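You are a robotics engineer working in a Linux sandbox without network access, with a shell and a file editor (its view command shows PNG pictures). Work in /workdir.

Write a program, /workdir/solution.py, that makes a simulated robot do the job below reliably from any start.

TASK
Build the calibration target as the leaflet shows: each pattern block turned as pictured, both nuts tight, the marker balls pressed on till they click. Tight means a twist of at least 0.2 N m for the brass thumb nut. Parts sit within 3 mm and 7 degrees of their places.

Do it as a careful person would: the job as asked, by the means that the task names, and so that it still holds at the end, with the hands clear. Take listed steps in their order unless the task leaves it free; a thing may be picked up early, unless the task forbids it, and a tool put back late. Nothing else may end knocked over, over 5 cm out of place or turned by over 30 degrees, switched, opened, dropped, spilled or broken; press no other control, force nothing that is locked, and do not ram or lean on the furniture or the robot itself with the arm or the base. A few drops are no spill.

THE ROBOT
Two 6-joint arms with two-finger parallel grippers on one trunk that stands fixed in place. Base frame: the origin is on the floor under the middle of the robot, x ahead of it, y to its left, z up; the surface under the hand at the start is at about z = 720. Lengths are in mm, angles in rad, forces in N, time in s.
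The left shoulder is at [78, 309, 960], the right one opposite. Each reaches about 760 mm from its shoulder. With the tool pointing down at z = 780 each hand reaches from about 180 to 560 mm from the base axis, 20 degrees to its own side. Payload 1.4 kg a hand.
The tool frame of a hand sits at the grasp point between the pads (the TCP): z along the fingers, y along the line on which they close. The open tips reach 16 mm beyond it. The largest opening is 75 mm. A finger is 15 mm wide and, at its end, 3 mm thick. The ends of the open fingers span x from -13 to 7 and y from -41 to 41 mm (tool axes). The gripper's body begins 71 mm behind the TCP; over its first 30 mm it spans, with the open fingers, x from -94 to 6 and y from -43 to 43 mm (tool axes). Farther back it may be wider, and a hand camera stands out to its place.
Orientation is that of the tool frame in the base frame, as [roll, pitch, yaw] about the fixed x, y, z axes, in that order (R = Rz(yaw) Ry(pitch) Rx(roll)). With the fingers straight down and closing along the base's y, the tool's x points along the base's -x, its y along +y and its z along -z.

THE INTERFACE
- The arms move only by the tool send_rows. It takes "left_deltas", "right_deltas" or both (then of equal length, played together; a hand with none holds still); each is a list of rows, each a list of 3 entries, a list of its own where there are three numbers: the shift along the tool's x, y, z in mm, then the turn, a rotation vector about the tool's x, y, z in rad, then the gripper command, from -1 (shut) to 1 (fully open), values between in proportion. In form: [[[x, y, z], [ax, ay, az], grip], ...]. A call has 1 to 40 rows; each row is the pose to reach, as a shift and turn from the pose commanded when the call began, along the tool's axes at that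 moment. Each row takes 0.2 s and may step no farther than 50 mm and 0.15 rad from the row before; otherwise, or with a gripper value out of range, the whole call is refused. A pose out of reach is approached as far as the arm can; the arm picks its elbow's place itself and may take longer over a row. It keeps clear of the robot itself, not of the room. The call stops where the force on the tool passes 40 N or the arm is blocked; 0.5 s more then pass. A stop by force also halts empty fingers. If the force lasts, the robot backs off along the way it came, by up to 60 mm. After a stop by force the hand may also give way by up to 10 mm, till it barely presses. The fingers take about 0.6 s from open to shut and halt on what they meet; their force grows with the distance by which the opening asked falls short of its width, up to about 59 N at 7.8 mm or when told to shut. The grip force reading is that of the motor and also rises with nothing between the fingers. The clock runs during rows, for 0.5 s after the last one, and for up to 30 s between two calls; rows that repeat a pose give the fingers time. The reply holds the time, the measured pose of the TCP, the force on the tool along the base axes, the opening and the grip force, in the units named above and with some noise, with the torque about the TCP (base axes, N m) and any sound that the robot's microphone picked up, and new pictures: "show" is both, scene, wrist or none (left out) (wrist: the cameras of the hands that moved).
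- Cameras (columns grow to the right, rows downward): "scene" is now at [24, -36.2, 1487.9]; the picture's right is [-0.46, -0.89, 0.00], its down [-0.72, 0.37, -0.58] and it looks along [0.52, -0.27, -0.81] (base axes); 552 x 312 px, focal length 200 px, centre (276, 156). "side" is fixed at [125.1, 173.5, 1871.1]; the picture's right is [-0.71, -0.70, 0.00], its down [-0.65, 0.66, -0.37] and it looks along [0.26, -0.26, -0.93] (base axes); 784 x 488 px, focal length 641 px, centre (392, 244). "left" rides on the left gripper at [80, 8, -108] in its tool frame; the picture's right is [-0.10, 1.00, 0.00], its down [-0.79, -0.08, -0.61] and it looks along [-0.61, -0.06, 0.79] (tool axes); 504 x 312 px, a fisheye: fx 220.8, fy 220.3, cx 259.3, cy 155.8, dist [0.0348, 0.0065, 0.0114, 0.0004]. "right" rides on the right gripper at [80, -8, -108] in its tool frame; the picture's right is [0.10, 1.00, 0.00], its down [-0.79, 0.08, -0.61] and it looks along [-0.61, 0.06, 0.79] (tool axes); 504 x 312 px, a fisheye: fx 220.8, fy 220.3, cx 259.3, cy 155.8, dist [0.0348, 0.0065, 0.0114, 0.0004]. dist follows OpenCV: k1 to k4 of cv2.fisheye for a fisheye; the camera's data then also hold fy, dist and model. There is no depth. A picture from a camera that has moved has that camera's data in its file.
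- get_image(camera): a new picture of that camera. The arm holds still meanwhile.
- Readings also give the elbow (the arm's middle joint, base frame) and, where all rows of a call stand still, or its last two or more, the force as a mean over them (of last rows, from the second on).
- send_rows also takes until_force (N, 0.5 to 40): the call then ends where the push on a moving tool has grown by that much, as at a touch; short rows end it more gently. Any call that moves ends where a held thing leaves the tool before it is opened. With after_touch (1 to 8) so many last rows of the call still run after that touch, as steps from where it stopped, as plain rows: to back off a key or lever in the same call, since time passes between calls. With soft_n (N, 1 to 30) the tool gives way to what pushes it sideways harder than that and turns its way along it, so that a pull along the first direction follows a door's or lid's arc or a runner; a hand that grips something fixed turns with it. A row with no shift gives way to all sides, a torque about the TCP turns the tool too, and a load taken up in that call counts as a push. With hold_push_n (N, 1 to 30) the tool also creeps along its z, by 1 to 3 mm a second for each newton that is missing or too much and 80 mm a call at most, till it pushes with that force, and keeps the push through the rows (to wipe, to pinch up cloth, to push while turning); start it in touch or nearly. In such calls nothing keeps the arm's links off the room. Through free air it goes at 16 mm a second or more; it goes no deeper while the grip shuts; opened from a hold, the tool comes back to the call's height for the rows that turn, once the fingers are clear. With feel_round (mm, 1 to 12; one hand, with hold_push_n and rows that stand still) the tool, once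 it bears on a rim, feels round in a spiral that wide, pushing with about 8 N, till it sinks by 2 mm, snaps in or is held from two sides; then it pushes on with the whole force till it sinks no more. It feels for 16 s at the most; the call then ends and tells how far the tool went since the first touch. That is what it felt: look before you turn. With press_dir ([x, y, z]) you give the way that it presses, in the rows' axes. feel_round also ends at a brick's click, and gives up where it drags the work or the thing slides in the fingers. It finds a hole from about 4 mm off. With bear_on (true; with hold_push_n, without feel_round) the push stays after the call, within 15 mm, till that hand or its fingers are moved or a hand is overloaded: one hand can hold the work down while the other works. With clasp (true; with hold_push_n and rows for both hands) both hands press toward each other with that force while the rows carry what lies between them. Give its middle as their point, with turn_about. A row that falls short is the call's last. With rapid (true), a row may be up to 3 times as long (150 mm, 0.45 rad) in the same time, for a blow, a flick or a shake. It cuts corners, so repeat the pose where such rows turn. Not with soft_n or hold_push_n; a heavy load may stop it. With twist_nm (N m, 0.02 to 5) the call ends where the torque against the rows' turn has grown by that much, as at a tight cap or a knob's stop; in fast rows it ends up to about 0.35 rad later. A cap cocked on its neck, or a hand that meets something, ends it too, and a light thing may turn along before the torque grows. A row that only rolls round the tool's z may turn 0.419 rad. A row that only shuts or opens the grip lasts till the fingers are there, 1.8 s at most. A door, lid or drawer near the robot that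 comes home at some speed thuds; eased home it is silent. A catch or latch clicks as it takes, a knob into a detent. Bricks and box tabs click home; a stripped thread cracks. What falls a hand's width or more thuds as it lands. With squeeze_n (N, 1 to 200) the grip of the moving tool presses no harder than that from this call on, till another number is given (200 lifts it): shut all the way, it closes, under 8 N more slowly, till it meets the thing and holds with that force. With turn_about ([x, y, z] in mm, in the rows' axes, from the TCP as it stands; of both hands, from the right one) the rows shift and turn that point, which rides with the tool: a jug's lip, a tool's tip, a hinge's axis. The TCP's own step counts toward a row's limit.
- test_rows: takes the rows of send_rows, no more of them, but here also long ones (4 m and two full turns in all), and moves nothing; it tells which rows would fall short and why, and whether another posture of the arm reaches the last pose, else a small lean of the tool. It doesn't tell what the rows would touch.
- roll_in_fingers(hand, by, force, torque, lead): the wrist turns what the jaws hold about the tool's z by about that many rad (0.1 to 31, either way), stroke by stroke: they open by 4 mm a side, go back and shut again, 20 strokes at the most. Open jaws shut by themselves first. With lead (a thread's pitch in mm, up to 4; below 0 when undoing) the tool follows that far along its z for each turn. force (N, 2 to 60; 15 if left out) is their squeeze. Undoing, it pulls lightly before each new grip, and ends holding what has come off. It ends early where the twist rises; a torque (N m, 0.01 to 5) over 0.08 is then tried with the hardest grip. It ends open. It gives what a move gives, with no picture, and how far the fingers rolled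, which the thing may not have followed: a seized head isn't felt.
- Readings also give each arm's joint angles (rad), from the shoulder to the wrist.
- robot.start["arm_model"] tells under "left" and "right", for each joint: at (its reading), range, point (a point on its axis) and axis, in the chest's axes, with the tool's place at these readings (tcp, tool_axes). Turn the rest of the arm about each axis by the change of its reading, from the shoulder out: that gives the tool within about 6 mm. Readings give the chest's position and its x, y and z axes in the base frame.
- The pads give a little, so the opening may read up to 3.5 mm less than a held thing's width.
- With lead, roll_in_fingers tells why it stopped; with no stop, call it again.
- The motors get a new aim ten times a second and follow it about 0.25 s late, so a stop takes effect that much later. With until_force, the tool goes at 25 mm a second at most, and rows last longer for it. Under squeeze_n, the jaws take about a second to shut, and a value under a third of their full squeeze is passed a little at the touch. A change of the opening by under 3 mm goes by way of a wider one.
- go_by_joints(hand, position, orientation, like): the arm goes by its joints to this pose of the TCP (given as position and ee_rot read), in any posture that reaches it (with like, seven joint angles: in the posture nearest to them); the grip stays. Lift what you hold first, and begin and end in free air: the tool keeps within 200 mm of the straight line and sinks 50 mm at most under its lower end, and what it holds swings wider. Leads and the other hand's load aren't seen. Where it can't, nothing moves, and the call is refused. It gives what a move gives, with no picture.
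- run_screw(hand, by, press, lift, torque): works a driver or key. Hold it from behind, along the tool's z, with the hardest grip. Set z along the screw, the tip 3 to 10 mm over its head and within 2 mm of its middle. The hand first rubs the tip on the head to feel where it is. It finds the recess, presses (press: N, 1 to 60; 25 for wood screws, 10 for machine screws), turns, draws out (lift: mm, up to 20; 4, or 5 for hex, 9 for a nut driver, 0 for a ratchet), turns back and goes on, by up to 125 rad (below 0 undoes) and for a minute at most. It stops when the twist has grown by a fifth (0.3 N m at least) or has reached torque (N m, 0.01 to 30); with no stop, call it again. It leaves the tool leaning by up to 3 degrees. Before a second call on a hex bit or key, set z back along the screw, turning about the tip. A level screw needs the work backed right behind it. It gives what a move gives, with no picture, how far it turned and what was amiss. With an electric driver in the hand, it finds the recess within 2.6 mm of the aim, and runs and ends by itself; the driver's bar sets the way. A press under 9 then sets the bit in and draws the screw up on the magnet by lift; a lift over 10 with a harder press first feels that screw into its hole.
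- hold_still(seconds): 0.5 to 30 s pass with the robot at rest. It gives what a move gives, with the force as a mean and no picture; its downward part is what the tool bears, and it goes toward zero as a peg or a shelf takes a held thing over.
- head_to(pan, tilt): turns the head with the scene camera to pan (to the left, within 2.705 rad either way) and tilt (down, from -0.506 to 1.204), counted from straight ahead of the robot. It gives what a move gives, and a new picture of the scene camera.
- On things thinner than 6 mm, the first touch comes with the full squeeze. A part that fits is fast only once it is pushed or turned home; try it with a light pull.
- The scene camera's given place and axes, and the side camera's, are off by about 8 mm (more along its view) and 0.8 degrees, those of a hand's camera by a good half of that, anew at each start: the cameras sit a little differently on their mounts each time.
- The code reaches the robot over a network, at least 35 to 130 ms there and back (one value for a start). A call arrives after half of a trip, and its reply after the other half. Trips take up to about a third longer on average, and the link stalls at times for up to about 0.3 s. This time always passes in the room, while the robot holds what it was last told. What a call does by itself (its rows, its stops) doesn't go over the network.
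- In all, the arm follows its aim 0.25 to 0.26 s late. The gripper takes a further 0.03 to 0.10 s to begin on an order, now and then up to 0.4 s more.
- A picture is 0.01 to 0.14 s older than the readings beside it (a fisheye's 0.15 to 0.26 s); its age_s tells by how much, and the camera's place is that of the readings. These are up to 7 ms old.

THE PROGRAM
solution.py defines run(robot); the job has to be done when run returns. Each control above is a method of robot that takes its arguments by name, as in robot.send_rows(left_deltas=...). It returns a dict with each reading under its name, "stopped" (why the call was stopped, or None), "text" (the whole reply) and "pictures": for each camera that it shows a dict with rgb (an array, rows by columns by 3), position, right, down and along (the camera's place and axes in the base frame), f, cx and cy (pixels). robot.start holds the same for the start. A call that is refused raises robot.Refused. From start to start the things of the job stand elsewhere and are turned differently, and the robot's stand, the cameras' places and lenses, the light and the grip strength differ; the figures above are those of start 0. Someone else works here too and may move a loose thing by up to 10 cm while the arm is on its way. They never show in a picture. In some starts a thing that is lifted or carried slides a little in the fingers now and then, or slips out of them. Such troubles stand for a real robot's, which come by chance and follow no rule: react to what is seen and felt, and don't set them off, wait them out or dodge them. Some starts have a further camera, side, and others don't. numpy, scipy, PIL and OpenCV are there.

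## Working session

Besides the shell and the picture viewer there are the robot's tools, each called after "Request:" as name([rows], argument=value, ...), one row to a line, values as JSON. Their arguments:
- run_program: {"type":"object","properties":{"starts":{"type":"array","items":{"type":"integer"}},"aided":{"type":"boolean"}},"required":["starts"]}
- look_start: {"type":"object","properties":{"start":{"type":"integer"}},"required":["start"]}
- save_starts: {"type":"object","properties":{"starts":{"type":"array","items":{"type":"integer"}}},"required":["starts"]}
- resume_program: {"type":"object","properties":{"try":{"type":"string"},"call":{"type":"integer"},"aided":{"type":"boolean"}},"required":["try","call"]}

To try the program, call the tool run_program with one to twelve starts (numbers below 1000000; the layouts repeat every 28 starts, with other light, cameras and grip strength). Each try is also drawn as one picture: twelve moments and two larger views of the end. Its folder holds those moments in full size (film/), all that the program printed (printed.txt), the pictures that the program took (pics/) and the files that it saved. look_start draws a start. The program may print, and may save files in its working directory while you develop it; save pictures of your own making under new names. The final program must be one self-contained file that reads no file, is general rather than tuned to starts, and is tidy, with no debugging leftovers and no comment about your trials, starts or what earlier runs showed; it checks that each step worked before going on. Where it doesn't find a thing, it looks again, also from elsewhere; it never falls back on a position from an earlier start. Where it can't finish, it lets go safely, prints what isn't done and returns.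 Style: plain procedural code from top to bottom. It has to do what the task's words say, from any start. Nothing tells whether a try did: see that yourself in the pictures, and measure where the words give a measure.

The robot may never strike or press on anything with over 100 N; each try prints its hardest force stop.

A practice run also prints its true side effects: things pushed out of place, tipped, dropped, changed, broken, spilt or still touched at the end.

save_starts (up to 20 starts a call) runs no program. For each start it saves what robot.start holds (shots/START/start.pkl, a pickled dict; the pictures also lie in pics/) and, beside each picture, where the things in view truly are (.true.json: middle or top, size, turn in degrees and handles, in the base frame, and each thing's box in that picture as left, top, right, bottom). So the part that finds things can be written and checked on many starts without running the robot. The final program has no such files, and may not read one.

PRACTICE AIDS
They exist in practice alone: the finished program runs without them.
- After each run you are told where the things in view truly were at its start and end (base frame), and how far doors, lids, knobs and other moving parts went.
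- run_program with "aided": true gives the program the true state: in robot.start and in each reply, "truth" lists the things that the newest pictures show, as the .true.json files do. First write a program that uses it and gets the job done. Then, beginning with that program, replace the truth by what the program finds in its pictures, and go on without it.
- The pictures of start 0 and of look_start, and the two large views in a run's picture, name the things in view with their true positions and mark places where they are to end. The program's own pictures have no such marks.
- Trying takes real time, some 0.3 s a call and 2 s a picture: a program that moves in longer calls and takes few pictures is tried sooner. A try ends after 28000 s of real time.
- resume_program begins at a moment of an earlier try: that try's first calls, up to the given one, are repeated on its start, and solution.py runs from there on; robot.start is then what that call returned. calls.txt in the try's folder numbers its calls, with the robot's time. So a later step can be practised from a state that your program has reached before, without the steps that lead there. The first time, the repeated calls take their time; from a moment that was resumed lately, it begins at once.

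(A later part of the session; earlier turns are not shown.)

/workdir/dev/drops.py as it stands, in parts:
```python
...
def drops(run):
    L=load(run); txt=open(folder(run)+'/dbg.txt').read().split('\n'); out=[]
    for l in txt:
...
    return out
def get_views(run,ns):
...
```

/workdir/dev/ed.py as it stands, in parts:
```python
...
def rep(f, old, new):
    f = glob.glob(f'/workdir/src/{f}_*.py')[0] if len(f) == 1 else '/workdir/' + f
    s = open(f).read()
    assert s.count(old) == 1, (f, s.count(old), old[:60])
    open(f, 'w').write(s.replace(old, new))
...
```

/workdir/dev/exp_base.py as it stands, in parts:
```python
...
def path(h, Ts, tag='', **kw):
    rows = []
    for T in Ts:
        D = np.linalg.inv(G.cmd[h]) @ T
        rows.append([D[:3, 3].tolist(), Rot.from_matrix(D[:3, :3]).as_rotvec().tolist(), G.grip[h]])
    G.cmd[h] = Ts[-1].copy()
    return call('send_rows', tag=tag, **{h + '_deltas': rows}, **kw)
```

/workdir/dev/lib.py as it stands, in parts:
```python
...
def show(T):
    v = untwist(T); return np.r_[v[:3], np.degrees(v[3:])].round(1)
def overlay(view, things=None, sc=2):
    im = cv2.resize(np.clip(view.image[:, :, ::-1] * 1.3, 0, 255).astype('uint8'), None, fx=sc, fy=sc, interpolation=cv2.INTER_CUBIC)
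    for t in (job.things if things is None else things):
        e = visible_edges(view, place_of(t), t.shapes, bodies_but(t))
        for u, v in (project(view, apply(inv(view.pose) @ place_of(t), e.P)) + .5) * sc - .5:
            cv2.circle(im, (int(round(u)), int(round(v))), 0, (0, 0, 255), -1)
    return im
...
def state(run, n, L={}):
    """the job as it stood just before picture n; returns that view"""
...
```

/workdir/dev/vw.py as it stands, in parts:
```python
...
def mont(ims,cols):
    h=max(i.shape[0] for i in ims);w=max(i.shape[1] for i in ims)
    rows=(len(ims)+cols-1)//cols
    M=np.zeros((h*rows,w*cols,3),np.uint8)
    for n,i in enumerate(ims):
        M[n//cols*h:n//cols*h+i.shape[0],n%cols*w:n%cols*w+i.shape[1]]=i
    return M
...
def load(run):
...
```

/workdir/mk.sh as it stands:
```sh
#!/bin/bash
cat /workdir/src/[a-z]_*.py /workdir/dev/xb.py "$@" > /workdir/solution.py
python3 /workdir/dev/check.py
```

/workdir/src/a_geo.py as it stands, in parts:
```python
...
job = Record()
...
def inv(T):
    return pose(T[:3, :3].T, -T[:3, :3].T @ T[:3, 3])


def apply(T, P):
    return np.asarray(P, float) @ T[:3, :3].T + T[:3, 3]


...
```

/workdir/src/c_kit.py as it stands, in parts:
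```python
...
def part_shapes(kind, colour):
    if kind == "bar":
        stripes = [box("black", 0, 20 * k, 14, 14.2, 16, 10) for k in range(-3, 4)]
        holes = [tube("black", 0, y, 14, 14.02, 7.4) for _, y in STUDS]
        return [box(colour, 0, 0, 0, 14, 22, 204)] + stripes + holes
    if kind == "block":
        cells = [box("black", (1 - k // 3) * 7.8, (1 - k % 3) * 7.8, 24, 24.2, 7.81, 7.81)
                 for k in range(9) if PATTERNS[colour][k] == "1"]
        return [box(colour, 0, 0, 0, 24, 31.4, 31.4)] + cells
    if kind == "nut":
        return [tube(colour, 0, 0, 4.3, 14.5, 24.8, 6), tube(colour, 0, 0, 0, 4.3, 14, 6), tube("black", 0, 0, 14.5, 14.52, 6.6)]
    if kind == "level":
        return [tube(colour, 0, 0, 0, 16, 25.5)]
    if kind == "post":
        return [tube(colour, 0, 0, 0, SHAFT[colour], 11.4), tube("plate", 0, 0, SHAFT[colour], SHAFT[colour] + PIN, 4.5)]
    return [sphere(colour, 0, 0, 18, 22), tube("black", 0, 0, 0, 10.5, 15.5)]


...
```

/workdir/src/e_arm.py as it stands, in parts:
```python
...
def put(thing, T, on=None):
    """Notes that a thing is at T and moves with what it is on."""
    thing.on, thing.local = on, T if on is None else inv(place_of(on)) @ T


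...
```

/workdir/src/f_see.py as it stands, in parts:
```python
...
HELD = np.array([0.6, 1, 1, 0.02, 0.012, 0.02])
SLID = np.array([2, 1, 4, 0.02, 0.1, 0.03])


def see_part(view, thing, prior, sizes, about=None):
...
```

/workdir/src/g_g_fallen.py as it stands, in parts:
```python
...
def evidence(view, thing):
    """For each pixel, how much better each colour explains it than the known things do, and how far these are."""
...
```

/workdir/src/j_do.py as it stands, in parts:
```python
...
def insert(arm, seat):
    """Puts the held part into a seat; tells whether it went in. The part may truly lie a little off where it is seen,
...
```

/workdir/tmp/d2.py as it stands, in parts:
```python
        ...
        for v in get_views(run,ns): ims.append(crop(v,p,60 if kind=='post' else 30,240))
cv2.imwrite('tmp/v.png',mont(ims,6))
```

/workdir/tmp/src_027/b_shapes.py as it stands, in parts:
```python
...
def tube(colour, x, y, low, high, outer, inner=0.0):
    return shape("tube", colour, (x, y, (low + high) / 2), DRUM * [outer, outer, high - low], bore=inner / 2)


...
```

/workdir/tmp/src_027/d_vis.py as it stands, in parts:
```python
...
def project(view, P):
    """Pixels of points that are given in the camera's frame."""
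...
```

```bash
cd /workdir; cat dev/xb.py dev/xg.py dev/x16.py dev/drops.py tmp/d3.py dev/ed.py; cat dev/lib.py
```

```text
# ---- experiment harness (not part of the final program)
import pickle, time, os, sys
np.set_printoptions(precision=1, suppress=True, linewidth=200)
cv2.setNumThreads(1)
class Logged:
    def __init__(s, robot):
        s.robot = robot; s.start = robot.start; s.Refused = robot.Refused; s.file = open('log.pkl', 'wb'); s.n = -1
        s.keep('start', {}, robot.start)
    def keep(s, name, kw, r):
        s.n += 1
        lean = {**r, 'pictures': {c: {k: v for k, v in p.items() if k != 'rgb'} for c, p in (r.get('pictures') or {}).items()}}
        pickle.dump(dict(name=name, tag='', kw=kw, r=lean, state=snapshot() if s.n else None), s.file); s.file.flush()
    def __getattr__(s, name):
        def f(**kw):
            r = getattr(s.robot, name)(**kw)
            s.keep(name, kw, r)
            if r.get('truth'): job.truth = r['truth']
            extra = [l for l in r['text'].split('\n') if l and not l.startswith(('clock', 'left_', 'right_', 'chest', 'head pan', 'right joints allow', 'left joints allow', 'stops so far'))]
            if extra and name != 'get_image': dbg('!!', ' | '.join(extra)[:300])
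            return r
        return f
def snapshot():
    who = lambda on: None if on is None else getattr(on, 'name', None) or [t is on for t in job.things].index(True)
    return dict(errors=job.errors, doubt=job.doubt, mounts={h: a.mount for h, a in job.arms.items()}, span=getattr(job, 'kit_span', None),
                things=[(t.kind, t.colour, who(t.on), t.local, {k: v for k, v in vars(t).items() if k in ('gripped', 'spin')}) for t in job.things])
def dbg(*a):
    with open('dbg.txt', 'a') as f: print('#%d' % (job.robot.n + getattr(job, 'ncalls', 0)), *a, file=f)
def show(T):
    v = untwist(T); return np.r_[v[:3], np.degrees(v[3:])].round(1)
_run = run
def run(robot):
    try: _run(Logged(robot))
    except SystemExit: print('gave up')
    dbg('END', job.reply['clock'], 'cpu', round(time.process_time()), show(place_of(job.plate)))

# dev: go on with the next step after a failed one
class GiveUp(Exception): pass
_persist, _find_again = persist, find_again
def find_again(seat):
    try: _find_again(seat)
    except Setback as why:
        if 'to be found' in str(why): raise GiveUp(why)
        raise
def persist(step, *a):
    if step is tighten and not a[0].filled: return
    if step is seat_part and a[0].kind == 'ball' and not any(s.kind == 'post' and s.filled and norm((s.local - a[0].local)[:2, 3]) < 1 for s in job.seats): return
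    try: _persist(step, *a)
    except (Setback, GiveUp) as why:
        dbg('!! GAVE UP', why); print('GAVE UP', why)
        for arm in job.arms.values():
            if arm.load: put_aside(arm)

# dev: drop every part on its way and take close views
def close_views2(p):
    return close_views(p)
def build():
    find_kit(); job.seats = leaflet_steps(); persist(place_plate, work_place(job.seats))
    rng = np.random.default_rng(int(job.reply['clock'] * 10))
    order = [s for s in job.seats if s.kind != 'bar']; order = [order[k] for k in rng.permutation(len(order))]
    order.sort(key=lambda s: s.kind == 'ball')
    if rng.random() < .7: persist(seat_part, job.seats[0])
    else: order.append(job.seats[0])
    for seat in order:
        try:
            move = plan_move(seat.part, seat)
            if move.cost == np.inf: continue
            take(seat.part, move); arm = move.pick.arm; thing = seat.part
            r = route(arm, over_rim(arm, move.goal, 32) if move.goal.on else shift(Z * 40) @ move.goal.local @ thing.spin @ inv(thing.local))
            follow(arm, r[:int(len(r) * rng.uniform(.3, 1.1)) + 1], rest=0)
            set_fingers(arm, arm.gap + 10); lose(thing); arm.load = None; back_off(arm)
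            dbg('DROP', [t is thing for t in job.things].index(True), thing.kind, thing.colour, show(thing.last))
            close_views(thing.last[:3, 3]); dbg('VIEWED')
        except Setback as why:
            dbg('SETBACK', why)
            for arm in job.arms.values(): back_off(arm); set_fingers(arm, 60); arm.load and lose(arm.load); arm.load = None
exec(open('dev/lib.py').read())
def drops(run):
    L=load(run); txt=open(folder(run)+'/dbg.txt').read().split('\n'); out=[]
    for l in txt:
        if 'DROP' in l: a=l.split(); w=np.array(l.split('[')[1].strip(' ]').split(),float); cur=(int(a[0][1:]),int(a[2]),twist(np.r_[w[:3],np.radians(w[3:])]))
        if 'VIEWED' in l: out.append((cur[1],cur[2],[n for n in range(cur[0]+1,int(l.split()[0][1:])+1) if L[n]['name']=='get_image']))
    return out
def get_views(run,ns):
    vs=[]
    for n in ns:
        v=state(run,n)
        for lm in (job.rack,job.plate):
            if norm((place_of(lm)-v.arm.local)[:3,3])<330: loosen(lm,.3,.002); see_landmark(v,lm,True)
        v.frames=[place_of(job.plate),place_of(job.rack)]; vs.append(v)
    return vs
exec(open('dev/drops.py').read())
run=sys.argv[1]; known={}; ims=[]
def dbg(*a):
    if a[0]=='fallen': print(k,*a[1:],end=' ')
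only=[int(a) for a in sys.argv[2:]]
try: old=pickle.load(open(f'tmp/known_{run}.pkl','rb'))
except Exception: old={}
for k,(i,last,ns) in enumerate(drops(run)):
    if only and k not in only:
        if i in old: known[i]=old[i]
        continue
    vs=get_views(run,ns); t=job.things[i]
    for j,T in known.items(): put(job.things[j],T)
    t0=time.time(); T=search_fallen(vs,t,last[:3,3],160); print('%.0fs'%(time.time()-t0),flush=True)
    if T is not None: known[i]=T; put(t,T)
    p=apply(last if T is None else T,t.shapes[0].centre)
    for v in nearest_views(vs,shift(p),2) or vs[:1]:
        w=int(220*(t.shapes[0].radius+12)/norm(p-v.pose[:3,3])); sc=max(1,round(80/w))
        im=overlay(v,[t] if T is not None else [],sc)
        if T is not None:
            a,b=(project(v,apply(inv(v.pose)@T,[Z*corners_of(t.shapes)[:,2].max()*s for s in (1,1)]+np.array([[0,0,2],[0,0,12]])))*sc).astype(int); cv2.line(im,tuple(map(int,a)),tuple(map(int,b)),(0,255,255),1)
        c=project(v,apply(inv(v.pose),[p]))[0].astype(int); big=cv2.copyMakeBorder(im,*[300*sc]*4,0)
        im=cv2.resize(big[(c[1]-w+300)*sc:(c[1]+w+300)*sc,(c[0]-w+300)*sc:(c[0]+w+300)*sc],(140,140),interpolation=cv2.INTER_AREA); cv2.putText(im,str(k)+('?' if T is None else ''),(2,12),0,.45,(0,255,255)); ims.append(im)
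if not only: pickle.dump(known,open(f'tmp/known_{run}.pkl','wb'))
cv2.imwrite(f'tmp/v_{run}.png',mont(ims,10))
"""tiny helper: rep(file, old, new)"""
import glob
def rep(f, old, new):
    f = glob.glob(f'/workdir/src/{f}_*.py')[0] if len(f) == 1 else '/workdir/' + f
    s = open(f).read()
    assert s.count(old) == 1, (f, s.count(old), old[:60])
    open(f, 'w').write(s.replace(old, new))
def fn(f, name, new):
    """replace a whole top-level function"""
    import re
    f = glob.glob(f'/workdir/src/{f}_*.py')[0]
    s = open(f).read()
    m = re.search(r'^def %s\(.*?(?=\n\n\n|\n*\Z)' % name, s, re.S | re.M)
    assert m, name
    rest = s[m.end():] if new.strip() else s[m.end():].lstrip('\n')
    open(f, 'w').write(s[:m.start()] + new.strip('\n') + rest)
import glob,sys,pickle
for f in sorted(glob.glob('/workdir/src/*.py')): exec(open(f).read())
sys.path.insert(0,'/workdir/dev')
from vw import load,mont,pics,folder
from plot import plot
np.set_printoptions(precision=2,suppress=True,linewidth=200)
def reading(r,h): return pose(Rotation.from_euler('xyz', r[h + '_ee_rot']).as_matrix(), r[h + '_position'])
def track(runs,h):
    L=load(runs[0])
    for r in runs[1:]: L=L+load(r)[1:]
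    C=reading(L[0]['r'],h); out=[]
    for e in L[1:]:
        rows=e['kw'].get(h+'_deltas')
        if rows:
            Q=[backward(h,C@twist(r[0]+r[1])) for r in rows]; C=C@twist(rows[-1][0]+rows[-1][1])
            out.append((e['tag'],np.array(Q),backward(h,reading(e['r'],h)),e['r']))
    return out
def restore(name):
    vars(job).update(pickle.load(open(f'/workdir/tmp/ck_{name}.pkl', 'rb')))
def views_of(run):
    L=load(run)
    for i,e in enumerate(L):
        if 'left_position' in e['r']: take_readings(e['r'])
        if e['name']=='get_image' and e['kw']['camera'] in SIDE:
            arm=job.arms[e['kw']['camera']]; v=make_view(e['r']['pictures'][arm.name]); v.arm,v.joints,v.gap=arm,arm.joints,arm.gap; locate(v); v.i=i; v.tag=e['tag']
            yield v
def upright(v,T,w=16,z0=-4,z1=44,k=6):
    """picture mapped on the vertical plane through T's origin that faces the camera"""
    eye=(inv(T)@v.pose)[:3,3]; u=np.cross(Z,eye); u/=norm(u)
    a,b=np.meshgrid(np.arange(-w,w,1/k)+.5/k,np.arange(z1,z0,-1/k)-.5/k)
    im=sample(v.image,project(v,apply(inv(v.pose)@T,a[...,None]*u+b[...,None]*Z)))
    im=np.clip(im[:,:,::-1]*1.3,0,255).astype('uint8').copy()
    for z in range(0,z1,5): y=int((z1-z)*k); cv2.line(im,(0,y),(int(w*k*(.7 if z%10==0 else .5)),y),(0,0,255))
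    for z in range(0,z1,2): im[int((z1-z)*k),w*k]=(0,0,255)
    cv2.putText(im,f'{v.i} d{norm(eye):.0f} e{np.degrees(np.arcsin(eye[2]/norm(eye))):.0f} a{np.degrees(np.arctan2(eye[1],eye[0])):.0f}',(2,12),0,.4,(0,255,255)); return im

def show(T):
    v = untwist(T); return np.r_[v[:3], np.degrees(v[3:])].round(1)
def overlay(view, things=None, sc=2):
    im = cv2.resize(np.clip(view.image[:, :, ::-1] * 1.3, 0, 255).astype('uint8'), None, fx=sc, fy=sc, interpolation=cv2.INTER_CUBIC)
    for t in (job.things if things is None else things):
        e = visible_edges(view, place_of(t), t.shapes, bodies_but(t))
        for u, v in (project(view, apply(inv(view.pose) @ place_of(t), e.P)) + .5) * sc - .5:
            cv2.circle(im, (int(round(u)), int(round(v))), 0, (0, 0, 255), -1)
    return im
import time
cv2.setNumThreads(1)
lay=pickle.load(open('/workdir/tmp/layouts.pkl','rb'))
def dbg(*a): pass
def marks(view, T, shapes, others=(), sc=5, w=55):
    """crop round a body with good (green) and bad (red) edge points"""
    e = visible_edges(view, T, shapes, list(others)); uv = project(view, apply(inv(view.pose) @ T, e.P))
    c = project(view, apply(inv(view.pose) @ T, [corners_of(shapes).mean(0)]))[0].astype(int)
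    big = cv2.copyMakeBorder(view.image, 300, 300, 300, 300, 0)
    im = cv2.resize(np.clip(big[c[1]-w+300:c[1]+w+300, c[0]-w+300:c[0]+w+300, ::-1] * 1.3, 0, 255).astype('uint8'), None, fx=sc, fy=sc, interpolation=cv2.INTER_CUBIC)
    if len(uv):
        off, trust = find_edges(view, uv, e, 2)
        for (u, v), o, t in zip((uv - c + w + .5) * sc - .5, off, trust):
            cv2.circle(im, (int(round(u)), int(round(v))), 1, (255, 0, 0) if t <= .3 else (0, 255, 0) if abs(o) < .8 else (0, 0, 255), -1)
    return im
def state(run, n, L={}):
    """the job as it stood just before picture n; returns that view"""
    if run not in L: L[run] = load(run)
    e = L[run][n]; s = e['state']
    set_up(Record(start=L[run][0]['r'])); job.errors, job.doubt = s['errors'], s['doubt']
    for h in SIDE: job.arms[h].mount = s['mounts'][h]
    take_readings([x['r'] for x in L[run][:n + 1] if 'left_position' in x['r']][-1])
    for k, c, *_ in s['things']: new_thing(k, c)
    for t, (_, _, on, local, more) in zip(job.things, s['things']):
        t.on, t.local = job.arms[on] if on in SIDE else None if on is None else job.things[on], local; vars(t).update(more)
        if on in SIDE: t.on.load = t
    if job.things: job.plate, job.rack = job.things[:2]
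    job.kit_span = s['span']
    arm = job.arms[e['kw']['camera']]; v = make_view(e['r']['pictures'][arm.name]); v.arm, v.joints, v.gap = arm, arm.joints, arm.gap
    return locate(v)
def the(kind, colour=None): return [t for t in job.things if t.kind == kind and colour in (None, t.colour)]
def cmds(run, h):
    """per send_rows call of a hand: index, commanded postures, reading after, reply"""
    L = load(run); C = reading(L[0]['r'], h); out = []
    for i, e in enumerate(L):
        rows = e['kw'].get(h + '_deltas')
        if rows:
            Q = [backward(h, C @ twist(r[0] + r[1])) for r in rows]; C = C @ twist(rows[-1][0] + rows[-1][1])
            out.append((i, np.array(Q), backward(h, reading(e['r'], h)), e['r']))
            if e['r']['stopped']: C = reading(e['r'], h)
        if e['name'] == 'go_by_joints' and e['kw']['hand'] == h: C = pose(Rotation.from_euler('xyz', e['kw']['orientation']).as_matrix(), e['kw']['position'])
    return out
def tau_of(r, h):
    q = backward(h, reading(r, h)); T = forward(h, q)
    J = slopes(lambda x: np.r_[forward(h, x)[:3, 3], T[:3, :3] @ untwist(inv(T) @ forward(h, x))[3:]], q)
    return J.T @ np.r_[r.get(h + '_mean force', r[h + '_wrist_force']), 1e3 * np.array(r[h + '_torque'])]
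def I(x): return ' '.join('%d' % v for v in np.round(x))
def top(title='', k=.62):
    h = relief(bodies_but(), 1)[50:750, 200:1330]; im = cv2.applyColorMap(np.clip((h - TABLE) * 5, 0, 255).astype('uint8'), cv2.COLORMAP_VIRIDIS)[::-1, ::-1].copy()
    for t in job.things:
        if t.local is not None and t.kind in ('block', 'nut', 'level', 'bar'):
            p = place_of(t); cv2.putText(im, t.colour[:2], (int(580 - p[1, 3]) - 12, int(850 - p[0, 3]) + 5), 0, .7, (0, 0, 255), 2)
    for s in (1, -1):
        for r in (500, 680): cv2.circle(im, (580 - 300 * s, 790), r, (200, 200, 200), 1)
    im = cv2.resize(im, None, fx=k, fy=k, interpolation=cv2.INTER_AREA); cv2.putText(im, str(title), (5, 20), 0, .7, (255, 255, 255), 2); return im
```

```bash
cd /workdir; export OMP_NUM_THREADS=1 OPENBLAS_NUM_THREADS=1; python3 - <<'E'
import sys; sys.path.insert(0,'dev')
from ed import *
rep('f',"SLID = np.array([2, 1, 4, 0.02, 0.1, 0.03])\n","SLID = np.array([2, 1, 4, 0.02, 0.1, 0.03])\nFALLEN = np.array([3, 3, 3, 0.1, 0.1, 0.1])\n")
E
./mk.sh dev/xg.py
(python3 tmp/d3.py 31_112 > tmp/o112.txt 2>&1 &) ; timeout 560 python3 tmp/d3.py 31_113 > tmp/o113.txt 2>&1; sleep 10; cat tmp/o112.txt tmp/o113.txt
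```

```text
unused ['finger_shapes', 'os', 'search_fallen', 'sys']
attributes never set {'keep', 'default_rng', 'uniform', 'choice'}
0 post red 1157/0.99/91 1101/0.85/89 [616.4 -72.4 725.7] 3s
1 block yellow 3172/0.98/1 3077/0.98/179 3082/0.97/179 3001/0.72/107 [ 355.8 -315.4  733.7] 4s
2 block orange 2995/0.99/177 2776/0.89/2 2997/0.62/156 2866/0.66/104 [ 416.8 -335.7  732.6] 4s
3 nut brass 72/0.36/145 56/0.36/27 52/0.39/134 52/0.34/36 [ 463.4 -272.1  781. ] 3s
4 block purple 2333/1.00/1 2332/0.99/1 2305/0.99/178 2296/1.00/178 [ 446.7 -296.6  733.2] 3s
5 post blue 1355/0.94/0 1327/0.97/180 [489.8 -14.2 771.9] 3s
6 post black 1802/1.00/104 1805/1.00/104 1797/1.00/104 1796/1.00/104 [ 545.5 -177.2  737.1] 3s
7 post blue 1324/0.99/92 1316/0.98/91 1309/0.98/90 1304/0.99/90 [392.3  48.7 726.8] 3s
8 block green 2474/0.91/3 2457/0.93/3 2444/0.89/3 2216/0.97/177 [395.5 -32.2 757.2] 3s
9 level lime 1484/0.91/176 1478/0.91/4 1477/0.86/172 1474/0.84/9 [ 452.1 -170.8  745.4] 3s
10 block white 1884/0.91/1 1257/0.79/178 1693/0.23/85 1701/0.16/90 [ 396.9 -101.1  755. ] 4s
11 nut brass 1349/0.99/168 1347/0.96/133 1362/0.84/132 1267/0.97/3 [ 414.4 -182.5  745.8] 3s
12 post red 1574/0.88/91 1484/0.77/91 [543.7 213.5 733. ] 3s
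13 ball pearl 707/0.84/151 712/0.70/143 611/0.39/126 602/0.18/117 [ 520.4 -183.2  747. ] 3s
14 ball pearl 622/0.21/43 599/0.24/41 646/0.11/117 598/0.19/45 [401.6  33.1 786.6] 4s
15 ball pearl 799/0.29/56 770/0.33/53 734/0.36/65 776/0.24/44 [ 674.6 -129.1  758.1] 4s
16 ball pearl 832/0.34/129 810/0.28/127 796/0.23/150 864/0.11/135 [681.3 -31.7 742.6] 4s
17 ball pearl 785/0.94/2 796/0.82/81 747/0.31/64 743/0.31/78 [552.1  33.6 737.7] 5s
18 bar white 5274/0.57/8 4995/0.64/168 5364/0.40/43 5076/0.45/22 [282.6  21.3 731.6] 4s
0 block orange 3188/0.97/178 2867/0.88/5 2767/0.85/1 3079/0.66/161 [ 537.7 -217.7  731.6] 3s
1 block yellow 1327/0.97/91 1347/0.94/89 1370/0.73/99 1345/0.60/143 [ 443.  -229.   738.1] 4s
2 level lime 1550/0.84/94 1553/0.84/86 1535/0.76/10 1521/0.75/114 [503.3 -29.4 744.2] 3s
3 block green 2526/0.92/2 2522/0.91/1 2298/0.88/179 2238/0.84/176 [385.1  83.6 756. ] 4s
4 post blue 1121/0.99/180 1117/1.00/180 1115/0.99/180 1116/0.97/0 [528.6 248.1 766.9] 3s
5 post red 438/0.92/180 430/0.93/180 433/0.86/0 428/0.88/0 [542.3 214.8 755. ] 3s
6 post red 766/0.88/0 759/0.88/0 728/0.92/179 727/0.92/179 [507.6  57.4 760.7] 3s
7 block purple 2861/0.90/130 2820/0.64/153 2076/0.57/50 2272/0.41/27 [411.9 -44.6 754.8] 3s
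8 post black 1322/0.65/107 1308/0.65/107 1299/0.65/107 1298/0.64/107 [581.9 220.3 739.9] 3s
9 post blue 1473/0.98/102 1472/0.98/102 1466/0.98/102 1430/0.91/77 [551.8  88.3 737. ] 3s
10 nut brass 1288/0.91/123 1272/0.93/170 1267/0.93/172 1252/0.91/138 [ 446.4 -121.5  743.9] 3s
11 block white 1750/0.91/2 1703/0.83/4 1263/0.81/177 1228/0.71/175 [354.2 187.8 734.1] 4s
12 nut brass 1038/0.90/91 918/0.52/87 [462.4 -57.4 744.2] 3s
13 ball pearl 1104/0.99/1 348/0.47/177 [428.1 338.4 749.5] 3s
14 ball pearl 1162/0.93/72 1156/0.93/75 342/0.42/96 273/0.39/111 [504.8 201.  742.7] 3s
15 ball pearl 1077/0.98/1 1094/0.80/47 1082/0.72/63 432/0.52/133 [505.2 237.5 750.4] 4s
16 ball pearl 882/0.76/107 709/0.56/80 676/0.57/72 633/0.55/59 [480.8 168.3 732.7] 4s
17 ball pearl 803/0.93/11 157/0.39/167 [478.1 -63.9 772.7] 5s
```

View /workdir/tmp/v_31_112.png

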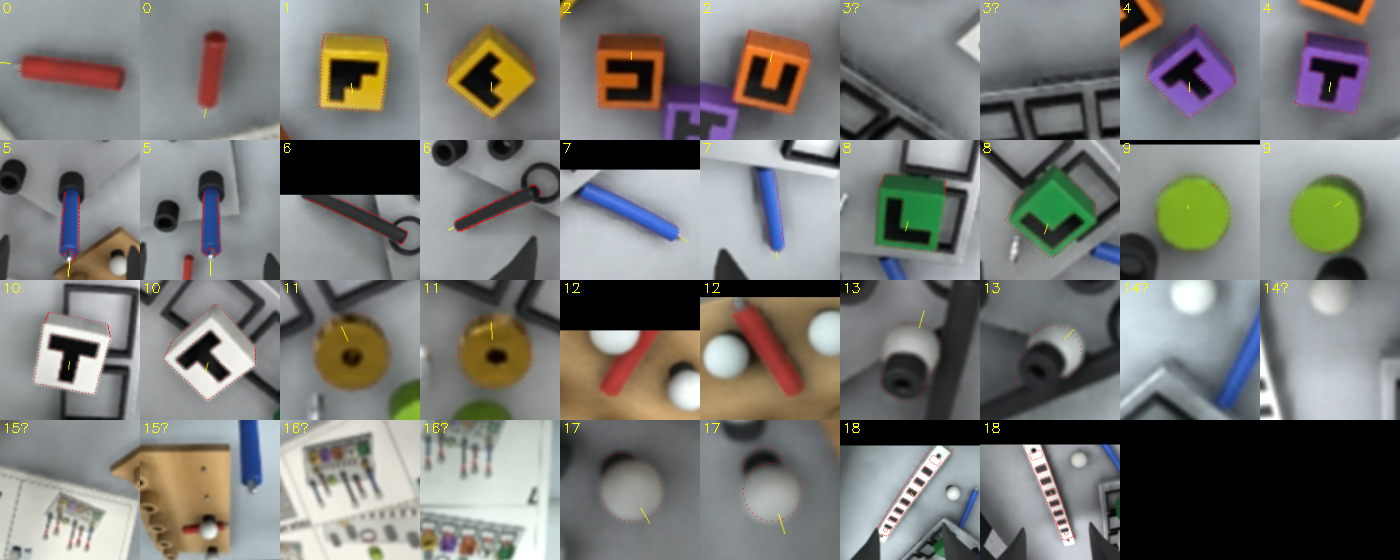

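View /workdir/tmp/v_31_113.png

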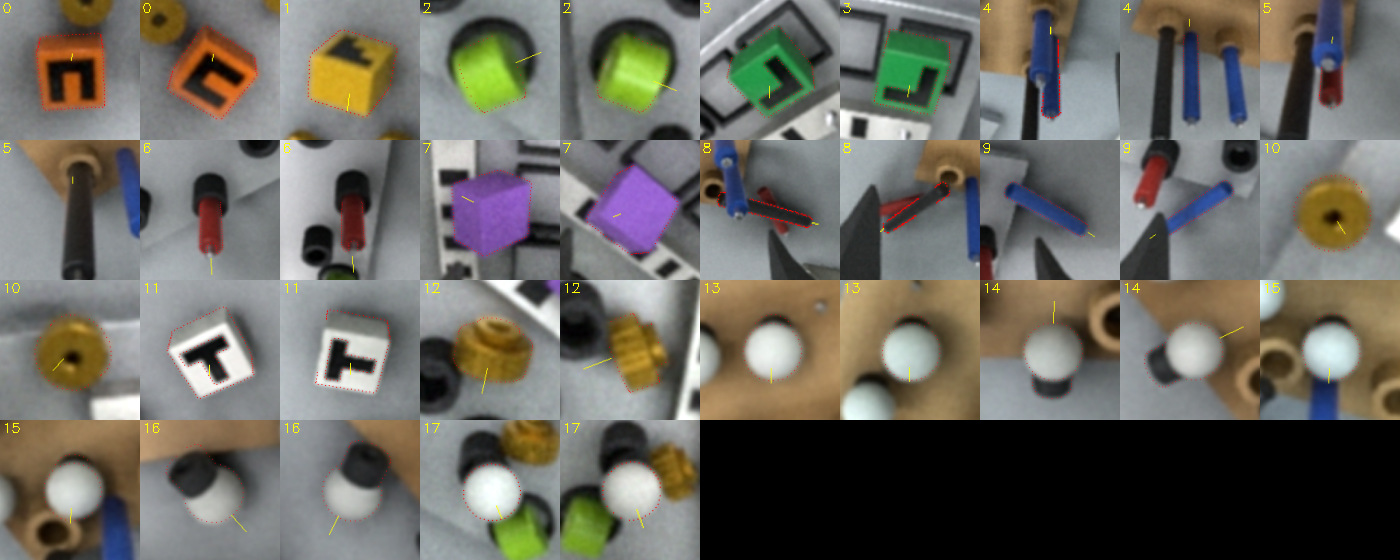

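```bash
cd /workdir; export OMP_NUM_THREADS=1 OPENBLAS_NUM_THREADS=1; cat > tmp/d4.py <<'E'
exec(open('dev/drops.py').read())
run=sys.argv[1]; ims=[]
D=drops(run)
for k in map(int,sys.argv[2:]):
    i,last,ns=D[k]; print(k,show(last),ns)
    for n in (ns*3)[:3]:
        v=state(run,n); im=overlay(v,[],1); cv2.putText(im,f'{k}:{n}',(2,12),0,.45,(0,255,255)); ims.append(im)
cv2.imwrite('tmp/v.png',mont(ims,3))
E
python3 tmp/d4.py 31_112 3 14 15 16
```

```text
3 [ 279.6 -145.9  808.4    0.     0.    30.1] [612, 614, 616]
14 [336.8  57.8 774.5  -0.1   0.  -44.7] [843, 845, 847]
15 [507.5 -59.4 827.3   0.    0.2 -16.8] [864, 866, 868]
16 [551.9  33.8 828.7   0.    0.3 -32. ] [885, 887, 889]
```

View /workdir/tmp/v.png

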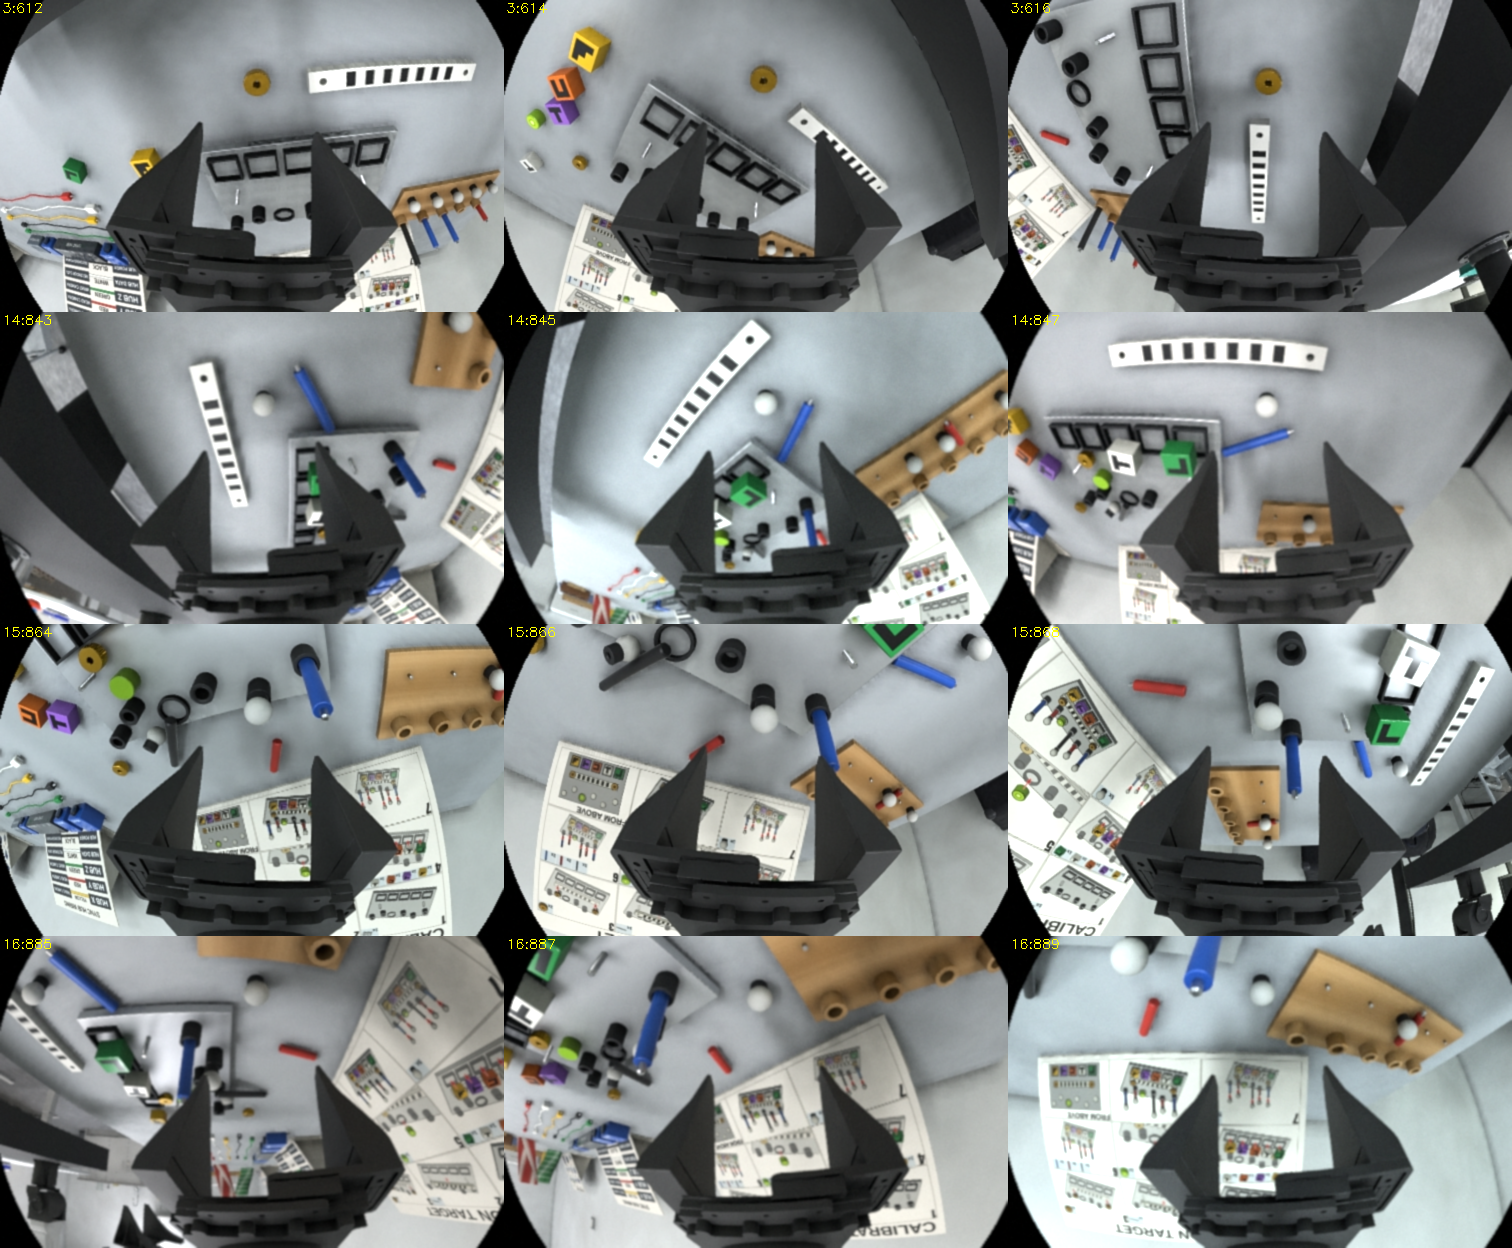

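```bash
cd /workdir; export OMP_NUM_THREADS=1 OPENBLAS_NUM_THREADS=1; cat > tmp/d4.py <<'E'
exec(open('dev/drops.py').read())
run=sys.argv[1]; ims=[]
D=drops(run); old=pickle.load(open(f'tmp/known_{run}.pkl','rb'))
for k in map(int,sys.argv[2:]):
    i,last,ns=D[k]; print(k,show(last),ns)
    vs=get_views(run,ns); t=job.things[i]
    for j,_,_ in D[:k]:
        if j in old: put(job.things[j],old[j])
    for v in (vs*3)[:3]:
        c=evidence(v,t); g=c.gains[t.shapes[0].colour]
        im=cv2.applyColorMap(np.clip(128+127*g,0,255).astype('uint8'),cv2.COLORMAP_JET)
        cv2.circle(im,tuple(int(a) for a in project(v,apply(inv(v.pose),[[*last[:2,3],735]]))[0]),3,(255,255,255)); ims.append(im)
cv2.imwrite('tmp/v.png',cv2.resize(mont(ims,3),None,fx=.8,fy=.8,interpolation=cv2.INTER_AREA))
E
python3 tmp/d4.py 31_112 3 14 16
```

```text
3 [ 279.6 -145.9  808.4    0.     0.    30.1] [612, 614, 616]
14 [336.8  57.8 774.5  -0.1   0.  -44.7] [843, 845, 847]
16 [551.9  33.8 828.7   0.    0.3 -32. ] [885, 887, 889]
```

View /workdir/tmp/v.png

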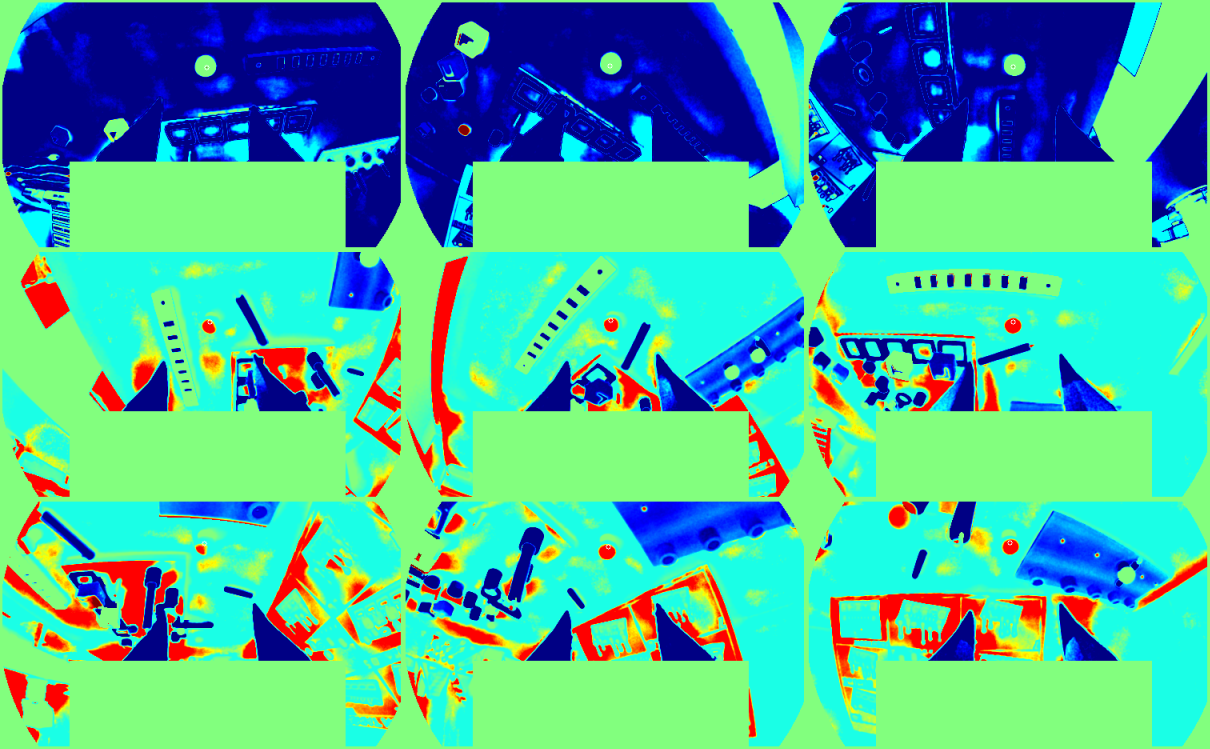

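```bash
cd /workdir; export OMP_NUM_THREADS=1 OPENBLAS_NUM_THREADS=1; f=$(ls -d runs/031*112*); grep -n -E "MOVE nut|search nut|DROP|SETBACK" $f/dbg.txt | head -20; python3 - <<'E'
exec(open('dev/drops.py').read())
L=load('31_112'); prev=None
for n,e in enumerate(L):
    s=e['state']
    if s:
        cur=[(on,None if l is None else tuple(int(a) for a in l[:3,3]//10*10)) for k,c,on,l,_ in s['things'] if k=='nut']
        if cur!=prev: print(n,cur); prev=cur
E
```

```text
176:#36 search nut brass [] []
183:#36 search nut brass [] []
190:#58 search nut brass [0.09] [ 348.4 -162.1  720.     0.     0.    -0. ]
197:#58 search nut brass [] []
228:#75 MOVE nut brass right 0.19 tilt 16 [ 348.4 -162.1   -0. ] -> [ 285.  -143.6  720. ] clock 186.1 cpu 50
255:#114 search nut brass [] []
262:#148 search nut brass [] []
263:#148 SETBACK the brass nut isn't to be found
269:#171 search nut brass [] []
276:#205 search nut brass [] []
277:#205 SETBACK the brass nut isn't to be found
283:#228 search nut brass [] []
290:#262 search nut brass [] []
291:#262 SETBACK the brass nut isn't to be found
297:#285 search nut brass [] []
304:#319 search nut brass [] []
305:#319 SETBACK the brass nut isn't to be found
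311:#342 search nut brass [] []
318:#376 search nut brass [] []
319:#376 SETBACK the brass nut isn't to be found
1 []
37 [(None, None), (None, None)]
59 [(None, (340, -170, 720)), (None, None)]
79 [(None, (340, -170, 710)), (None, None)]
81 [(None, (350, -170, 710)), (None, None)]
85 [('right', (0, 0, 20)), (None, None)]
91 [(None, (280, -150, 710)), (None, None)]
491 [(None, (280, -150, 710)), (None, (280, -150, 720))]
607 [('right', (0, 0, 20)), (None, (280, -150, 720))]
610 [(None, None), (None, (280, -150, 720))]
769 [(None, None), (None, (270, -150, 710))]
775 [(None, None), ('right', (0, 0, 20))]
778 [(None, None), (None, None)]
```

```bash
cd /workdir; export OMP_NUM_THREADS=1 OPENBLAS_NUM_THREADS=1; cat dev/hv.py dev/replay.py; for r in 121 135 119; do f=$(ls -d runs/030*$r*); grep -A60 "MOVE level" $f/dbg.txt | grep -E "MOVE|gripped|  at |sits" | head -8; done
```

```text
"""hv.py cols w sc RUN:n ... held part close-ups with believed edges"""
exec(open('dev/lib.py').read())
ims=[]; w,sc=int(sys.argv[2]),int(sys.argv[3])
for a in sys.argv[4:]:
    run,n=a.split(':'); v=state(run,int(n)); arm=v.arm; t=arm.load
    for lm in (job.rack,job.plate): see_landmark(v,lm,False)
    if t:
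        prior=arm.local@t.gripped; f=see_part(v,t,prior,HELD,pads_of(arm)); put(t,f.pose,arm); print(a,'%.2f/%d'%(f.share,f.count),show(inv(pads_of(arm))@f.pose))
    c=project(v,apply(inv(v.pose)@arm.local,[[0,0,22]]))[0].astype(int)
    im=overlay(v,[t for t in job.things if t.local is not None],sc)[max(c[1]-w,0)*sc:(c[1]+w)*sc,(c[0]-w)*sc:(c[0]+w)*sc].copy(); cv2.putText(im,a,(4,14),0,.5,(0,255,255)); ims.append(cv2.resize(im,(2*w*sc,2*w*sc)))
cv2.imwrite('tmp/v.png',mont(ims,int(sys.argv[1])))
"""replay.py RUN_START.. : find_kit on logged pictures, against the layout's truth"""
exec(open('dev/lib.py').read())
for run in sys.argv[1:]:
    L=[e for e in load(run)[:70]]; set_up(Record(start=L[0]['r'])); pos=[0]
    def nxt(name):
        while 1:
            pos[0]+=1; e=L[pos[0]]
            if 'left_position' in e['r']: take_readings(e['r'])
            if e['name']==name: return e
    def head_view(*a): return make_view(nxt('head_to')['r']['pictures']['scene'])
    def tour(st):
        if st is not TOUR: print('SECOND TOUR'); return []
        out=[]
        for _ in range(16):
            e=nxt('get_image'); arm=job.arms[e['kw']['camera']]; v=make_view(e['r']['pictures'][arm.name]); v.arm,v.joints,v.gap=arm,arm.joints,arm.gap; out.append(locate(v))
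        return out
    scores=[]
    def dbg(*a):
        if a[0]=='search': scores.append(a[1][:2]+a[2][0]+':'+'/'.join('%d'%(100*s) for s in a[3]))
    find_kit(); tr=lay[int(run.split('_')[1])%28][2]; worst=0
    for t in job.things[2:]:
        if t.kind=='ball': continue
        c=[x['centre'][:2] for x in tr if t.kind in x['name'] and (t.colour in x['name'] or t.kind in('bar','level'))]
        worst=max(worst,999 if t.local is None else min(norm(place_of(t)[:2,3]-x) for x in c))
    print(run,'worst %.0f'%worst,*scores,flush=True)
#773 MOVE level lime right 0.44 tilt 33 [ 640.1 -249.5   -0. ] -> [497.9 -33.9 735. ] clock 1561.4 cpu 119
#781 gripped 24.4 [-1.3 -0.3  1.1 -0.3 -0.6  0.3]
#786   at [-1.1 -0.9 10.7 -0.4  0.9  0.2] [ 1. -1.  1.] 
#788   at [ 0.6 -0.3 10.5  0.   0.2  0.2] [0. 0. 1.] 
#790   at [ 0.4 -0.1  7.7 -0.1  0.2  0.2] [-0. -1.  4.] 
#792   at [ 0.2 -0.3  7.5  0.   0.2  0.2] [-4. -1.  8.] 
#795   at [-0.5 -0.4  9.  -0.3  0.1  0.3] [-0.  0.  1.] 
#797   at [-0.4 -0.5  6.9 -0.2  0.1  0.3] [-1. -3.  5.] 
#610 MOVE level lime right 0.25 tilt 25 [ 539.  -171.9   -0. ] -> [492.  -32.7 735.1] clock 1349.4 cpu 106
#618 gripped 24.1 [-0.  -0.2  1.   0.1 -0.2  0.4]
#623   at [-0.6 -1.2 11.3 -0.4  0.5  0.1] [-0. -1.  1.] 
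#625   at [-0.4  0.1  8.1 -0.6  0.1  0.3] [-1. -1. -0.] 
#627   at [-0.6  0.   5.  -0.4  0.1  0.3] [-1.  0.  1.] 
#629   at [-0.8 -0.1  1.  -0.4  0.3  0.3] [-2. -1.  2.] 
#633 sits 1.00/42 [-0.1  0.2 -0.1  0.2 -1.  -0. ]
#633 MOVE post blue left 0.85 tilt 41 [451.8 303.6  10. ] -> [ 493.7 -110.2  734.6] clock 1382.4 cpu 108
#559 MOVE level lime right 0.19 tilt 25 [ 445.9 -314.2   -0. ] -> [499.2 -93.2 733.9] clock 1204.6 cpu 90
#569 gripped 24.5 [-1.3 -0.   0.2 -0.1 -0.4 -0.2]
#574   at [-2.4 -1.3  7.5 -0.   0.9  0.2] [-0. -1.  1.] 
#576   at [-0.5  0.2  8.9 -0.   0.1  0.3] [-0.  0.  0.] 
#578   at [-0.2  0.4  2.8  0.1  0.2  0.3] [-0. -0.  1.] 
#580   at [-0.2  0.5  0.9  0.1  0.1  0.3] [-1. -1.  3.] 
#584 sits 1.00/46 [-0.1  0.2  0.6  0.2 -1.  -0. ]
#584 MOVE post blue left 0.74 tilt 24 [501.6 183.8   6.5] -> [479.9  39.6 733.4] clock 1243.6 cpu 93
```

```bash
cd /workdir; export OMP_NUM_THREADS=1 OPENBLAS_NUM_THREADS=1; python3 - <<'E'
import sys; sys.path.insert(0,'dev')
from ed import *
rep('c',"return [tube(colour, 0, 0, 0, 16, 25.5)]",'return [tube(colour, 0, 0, 0, 16, 25.5), tube("white", 0, 0, 16, 17, 8)]')
E
python3 dev/hv.py 4 26 7 30_121:786 30_135:623 30_119:574 30_121:797
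```

```text
30_121:786 0.75/66 [  1.4  -0.5 -16.9  -0.1   1.   -0.1]
30_135:623 0.82/70 [  0.2  -0.2 -17.4  -0.1   0.8 -15.4]
30_119:574 0.78/64 [  0.8  -0.1 -16.1   0.4   1.1   0.2]
30_121:797 0.67/46 [  1.6  -0.4 -16.9  -0.3   0.2  -0.1]
```

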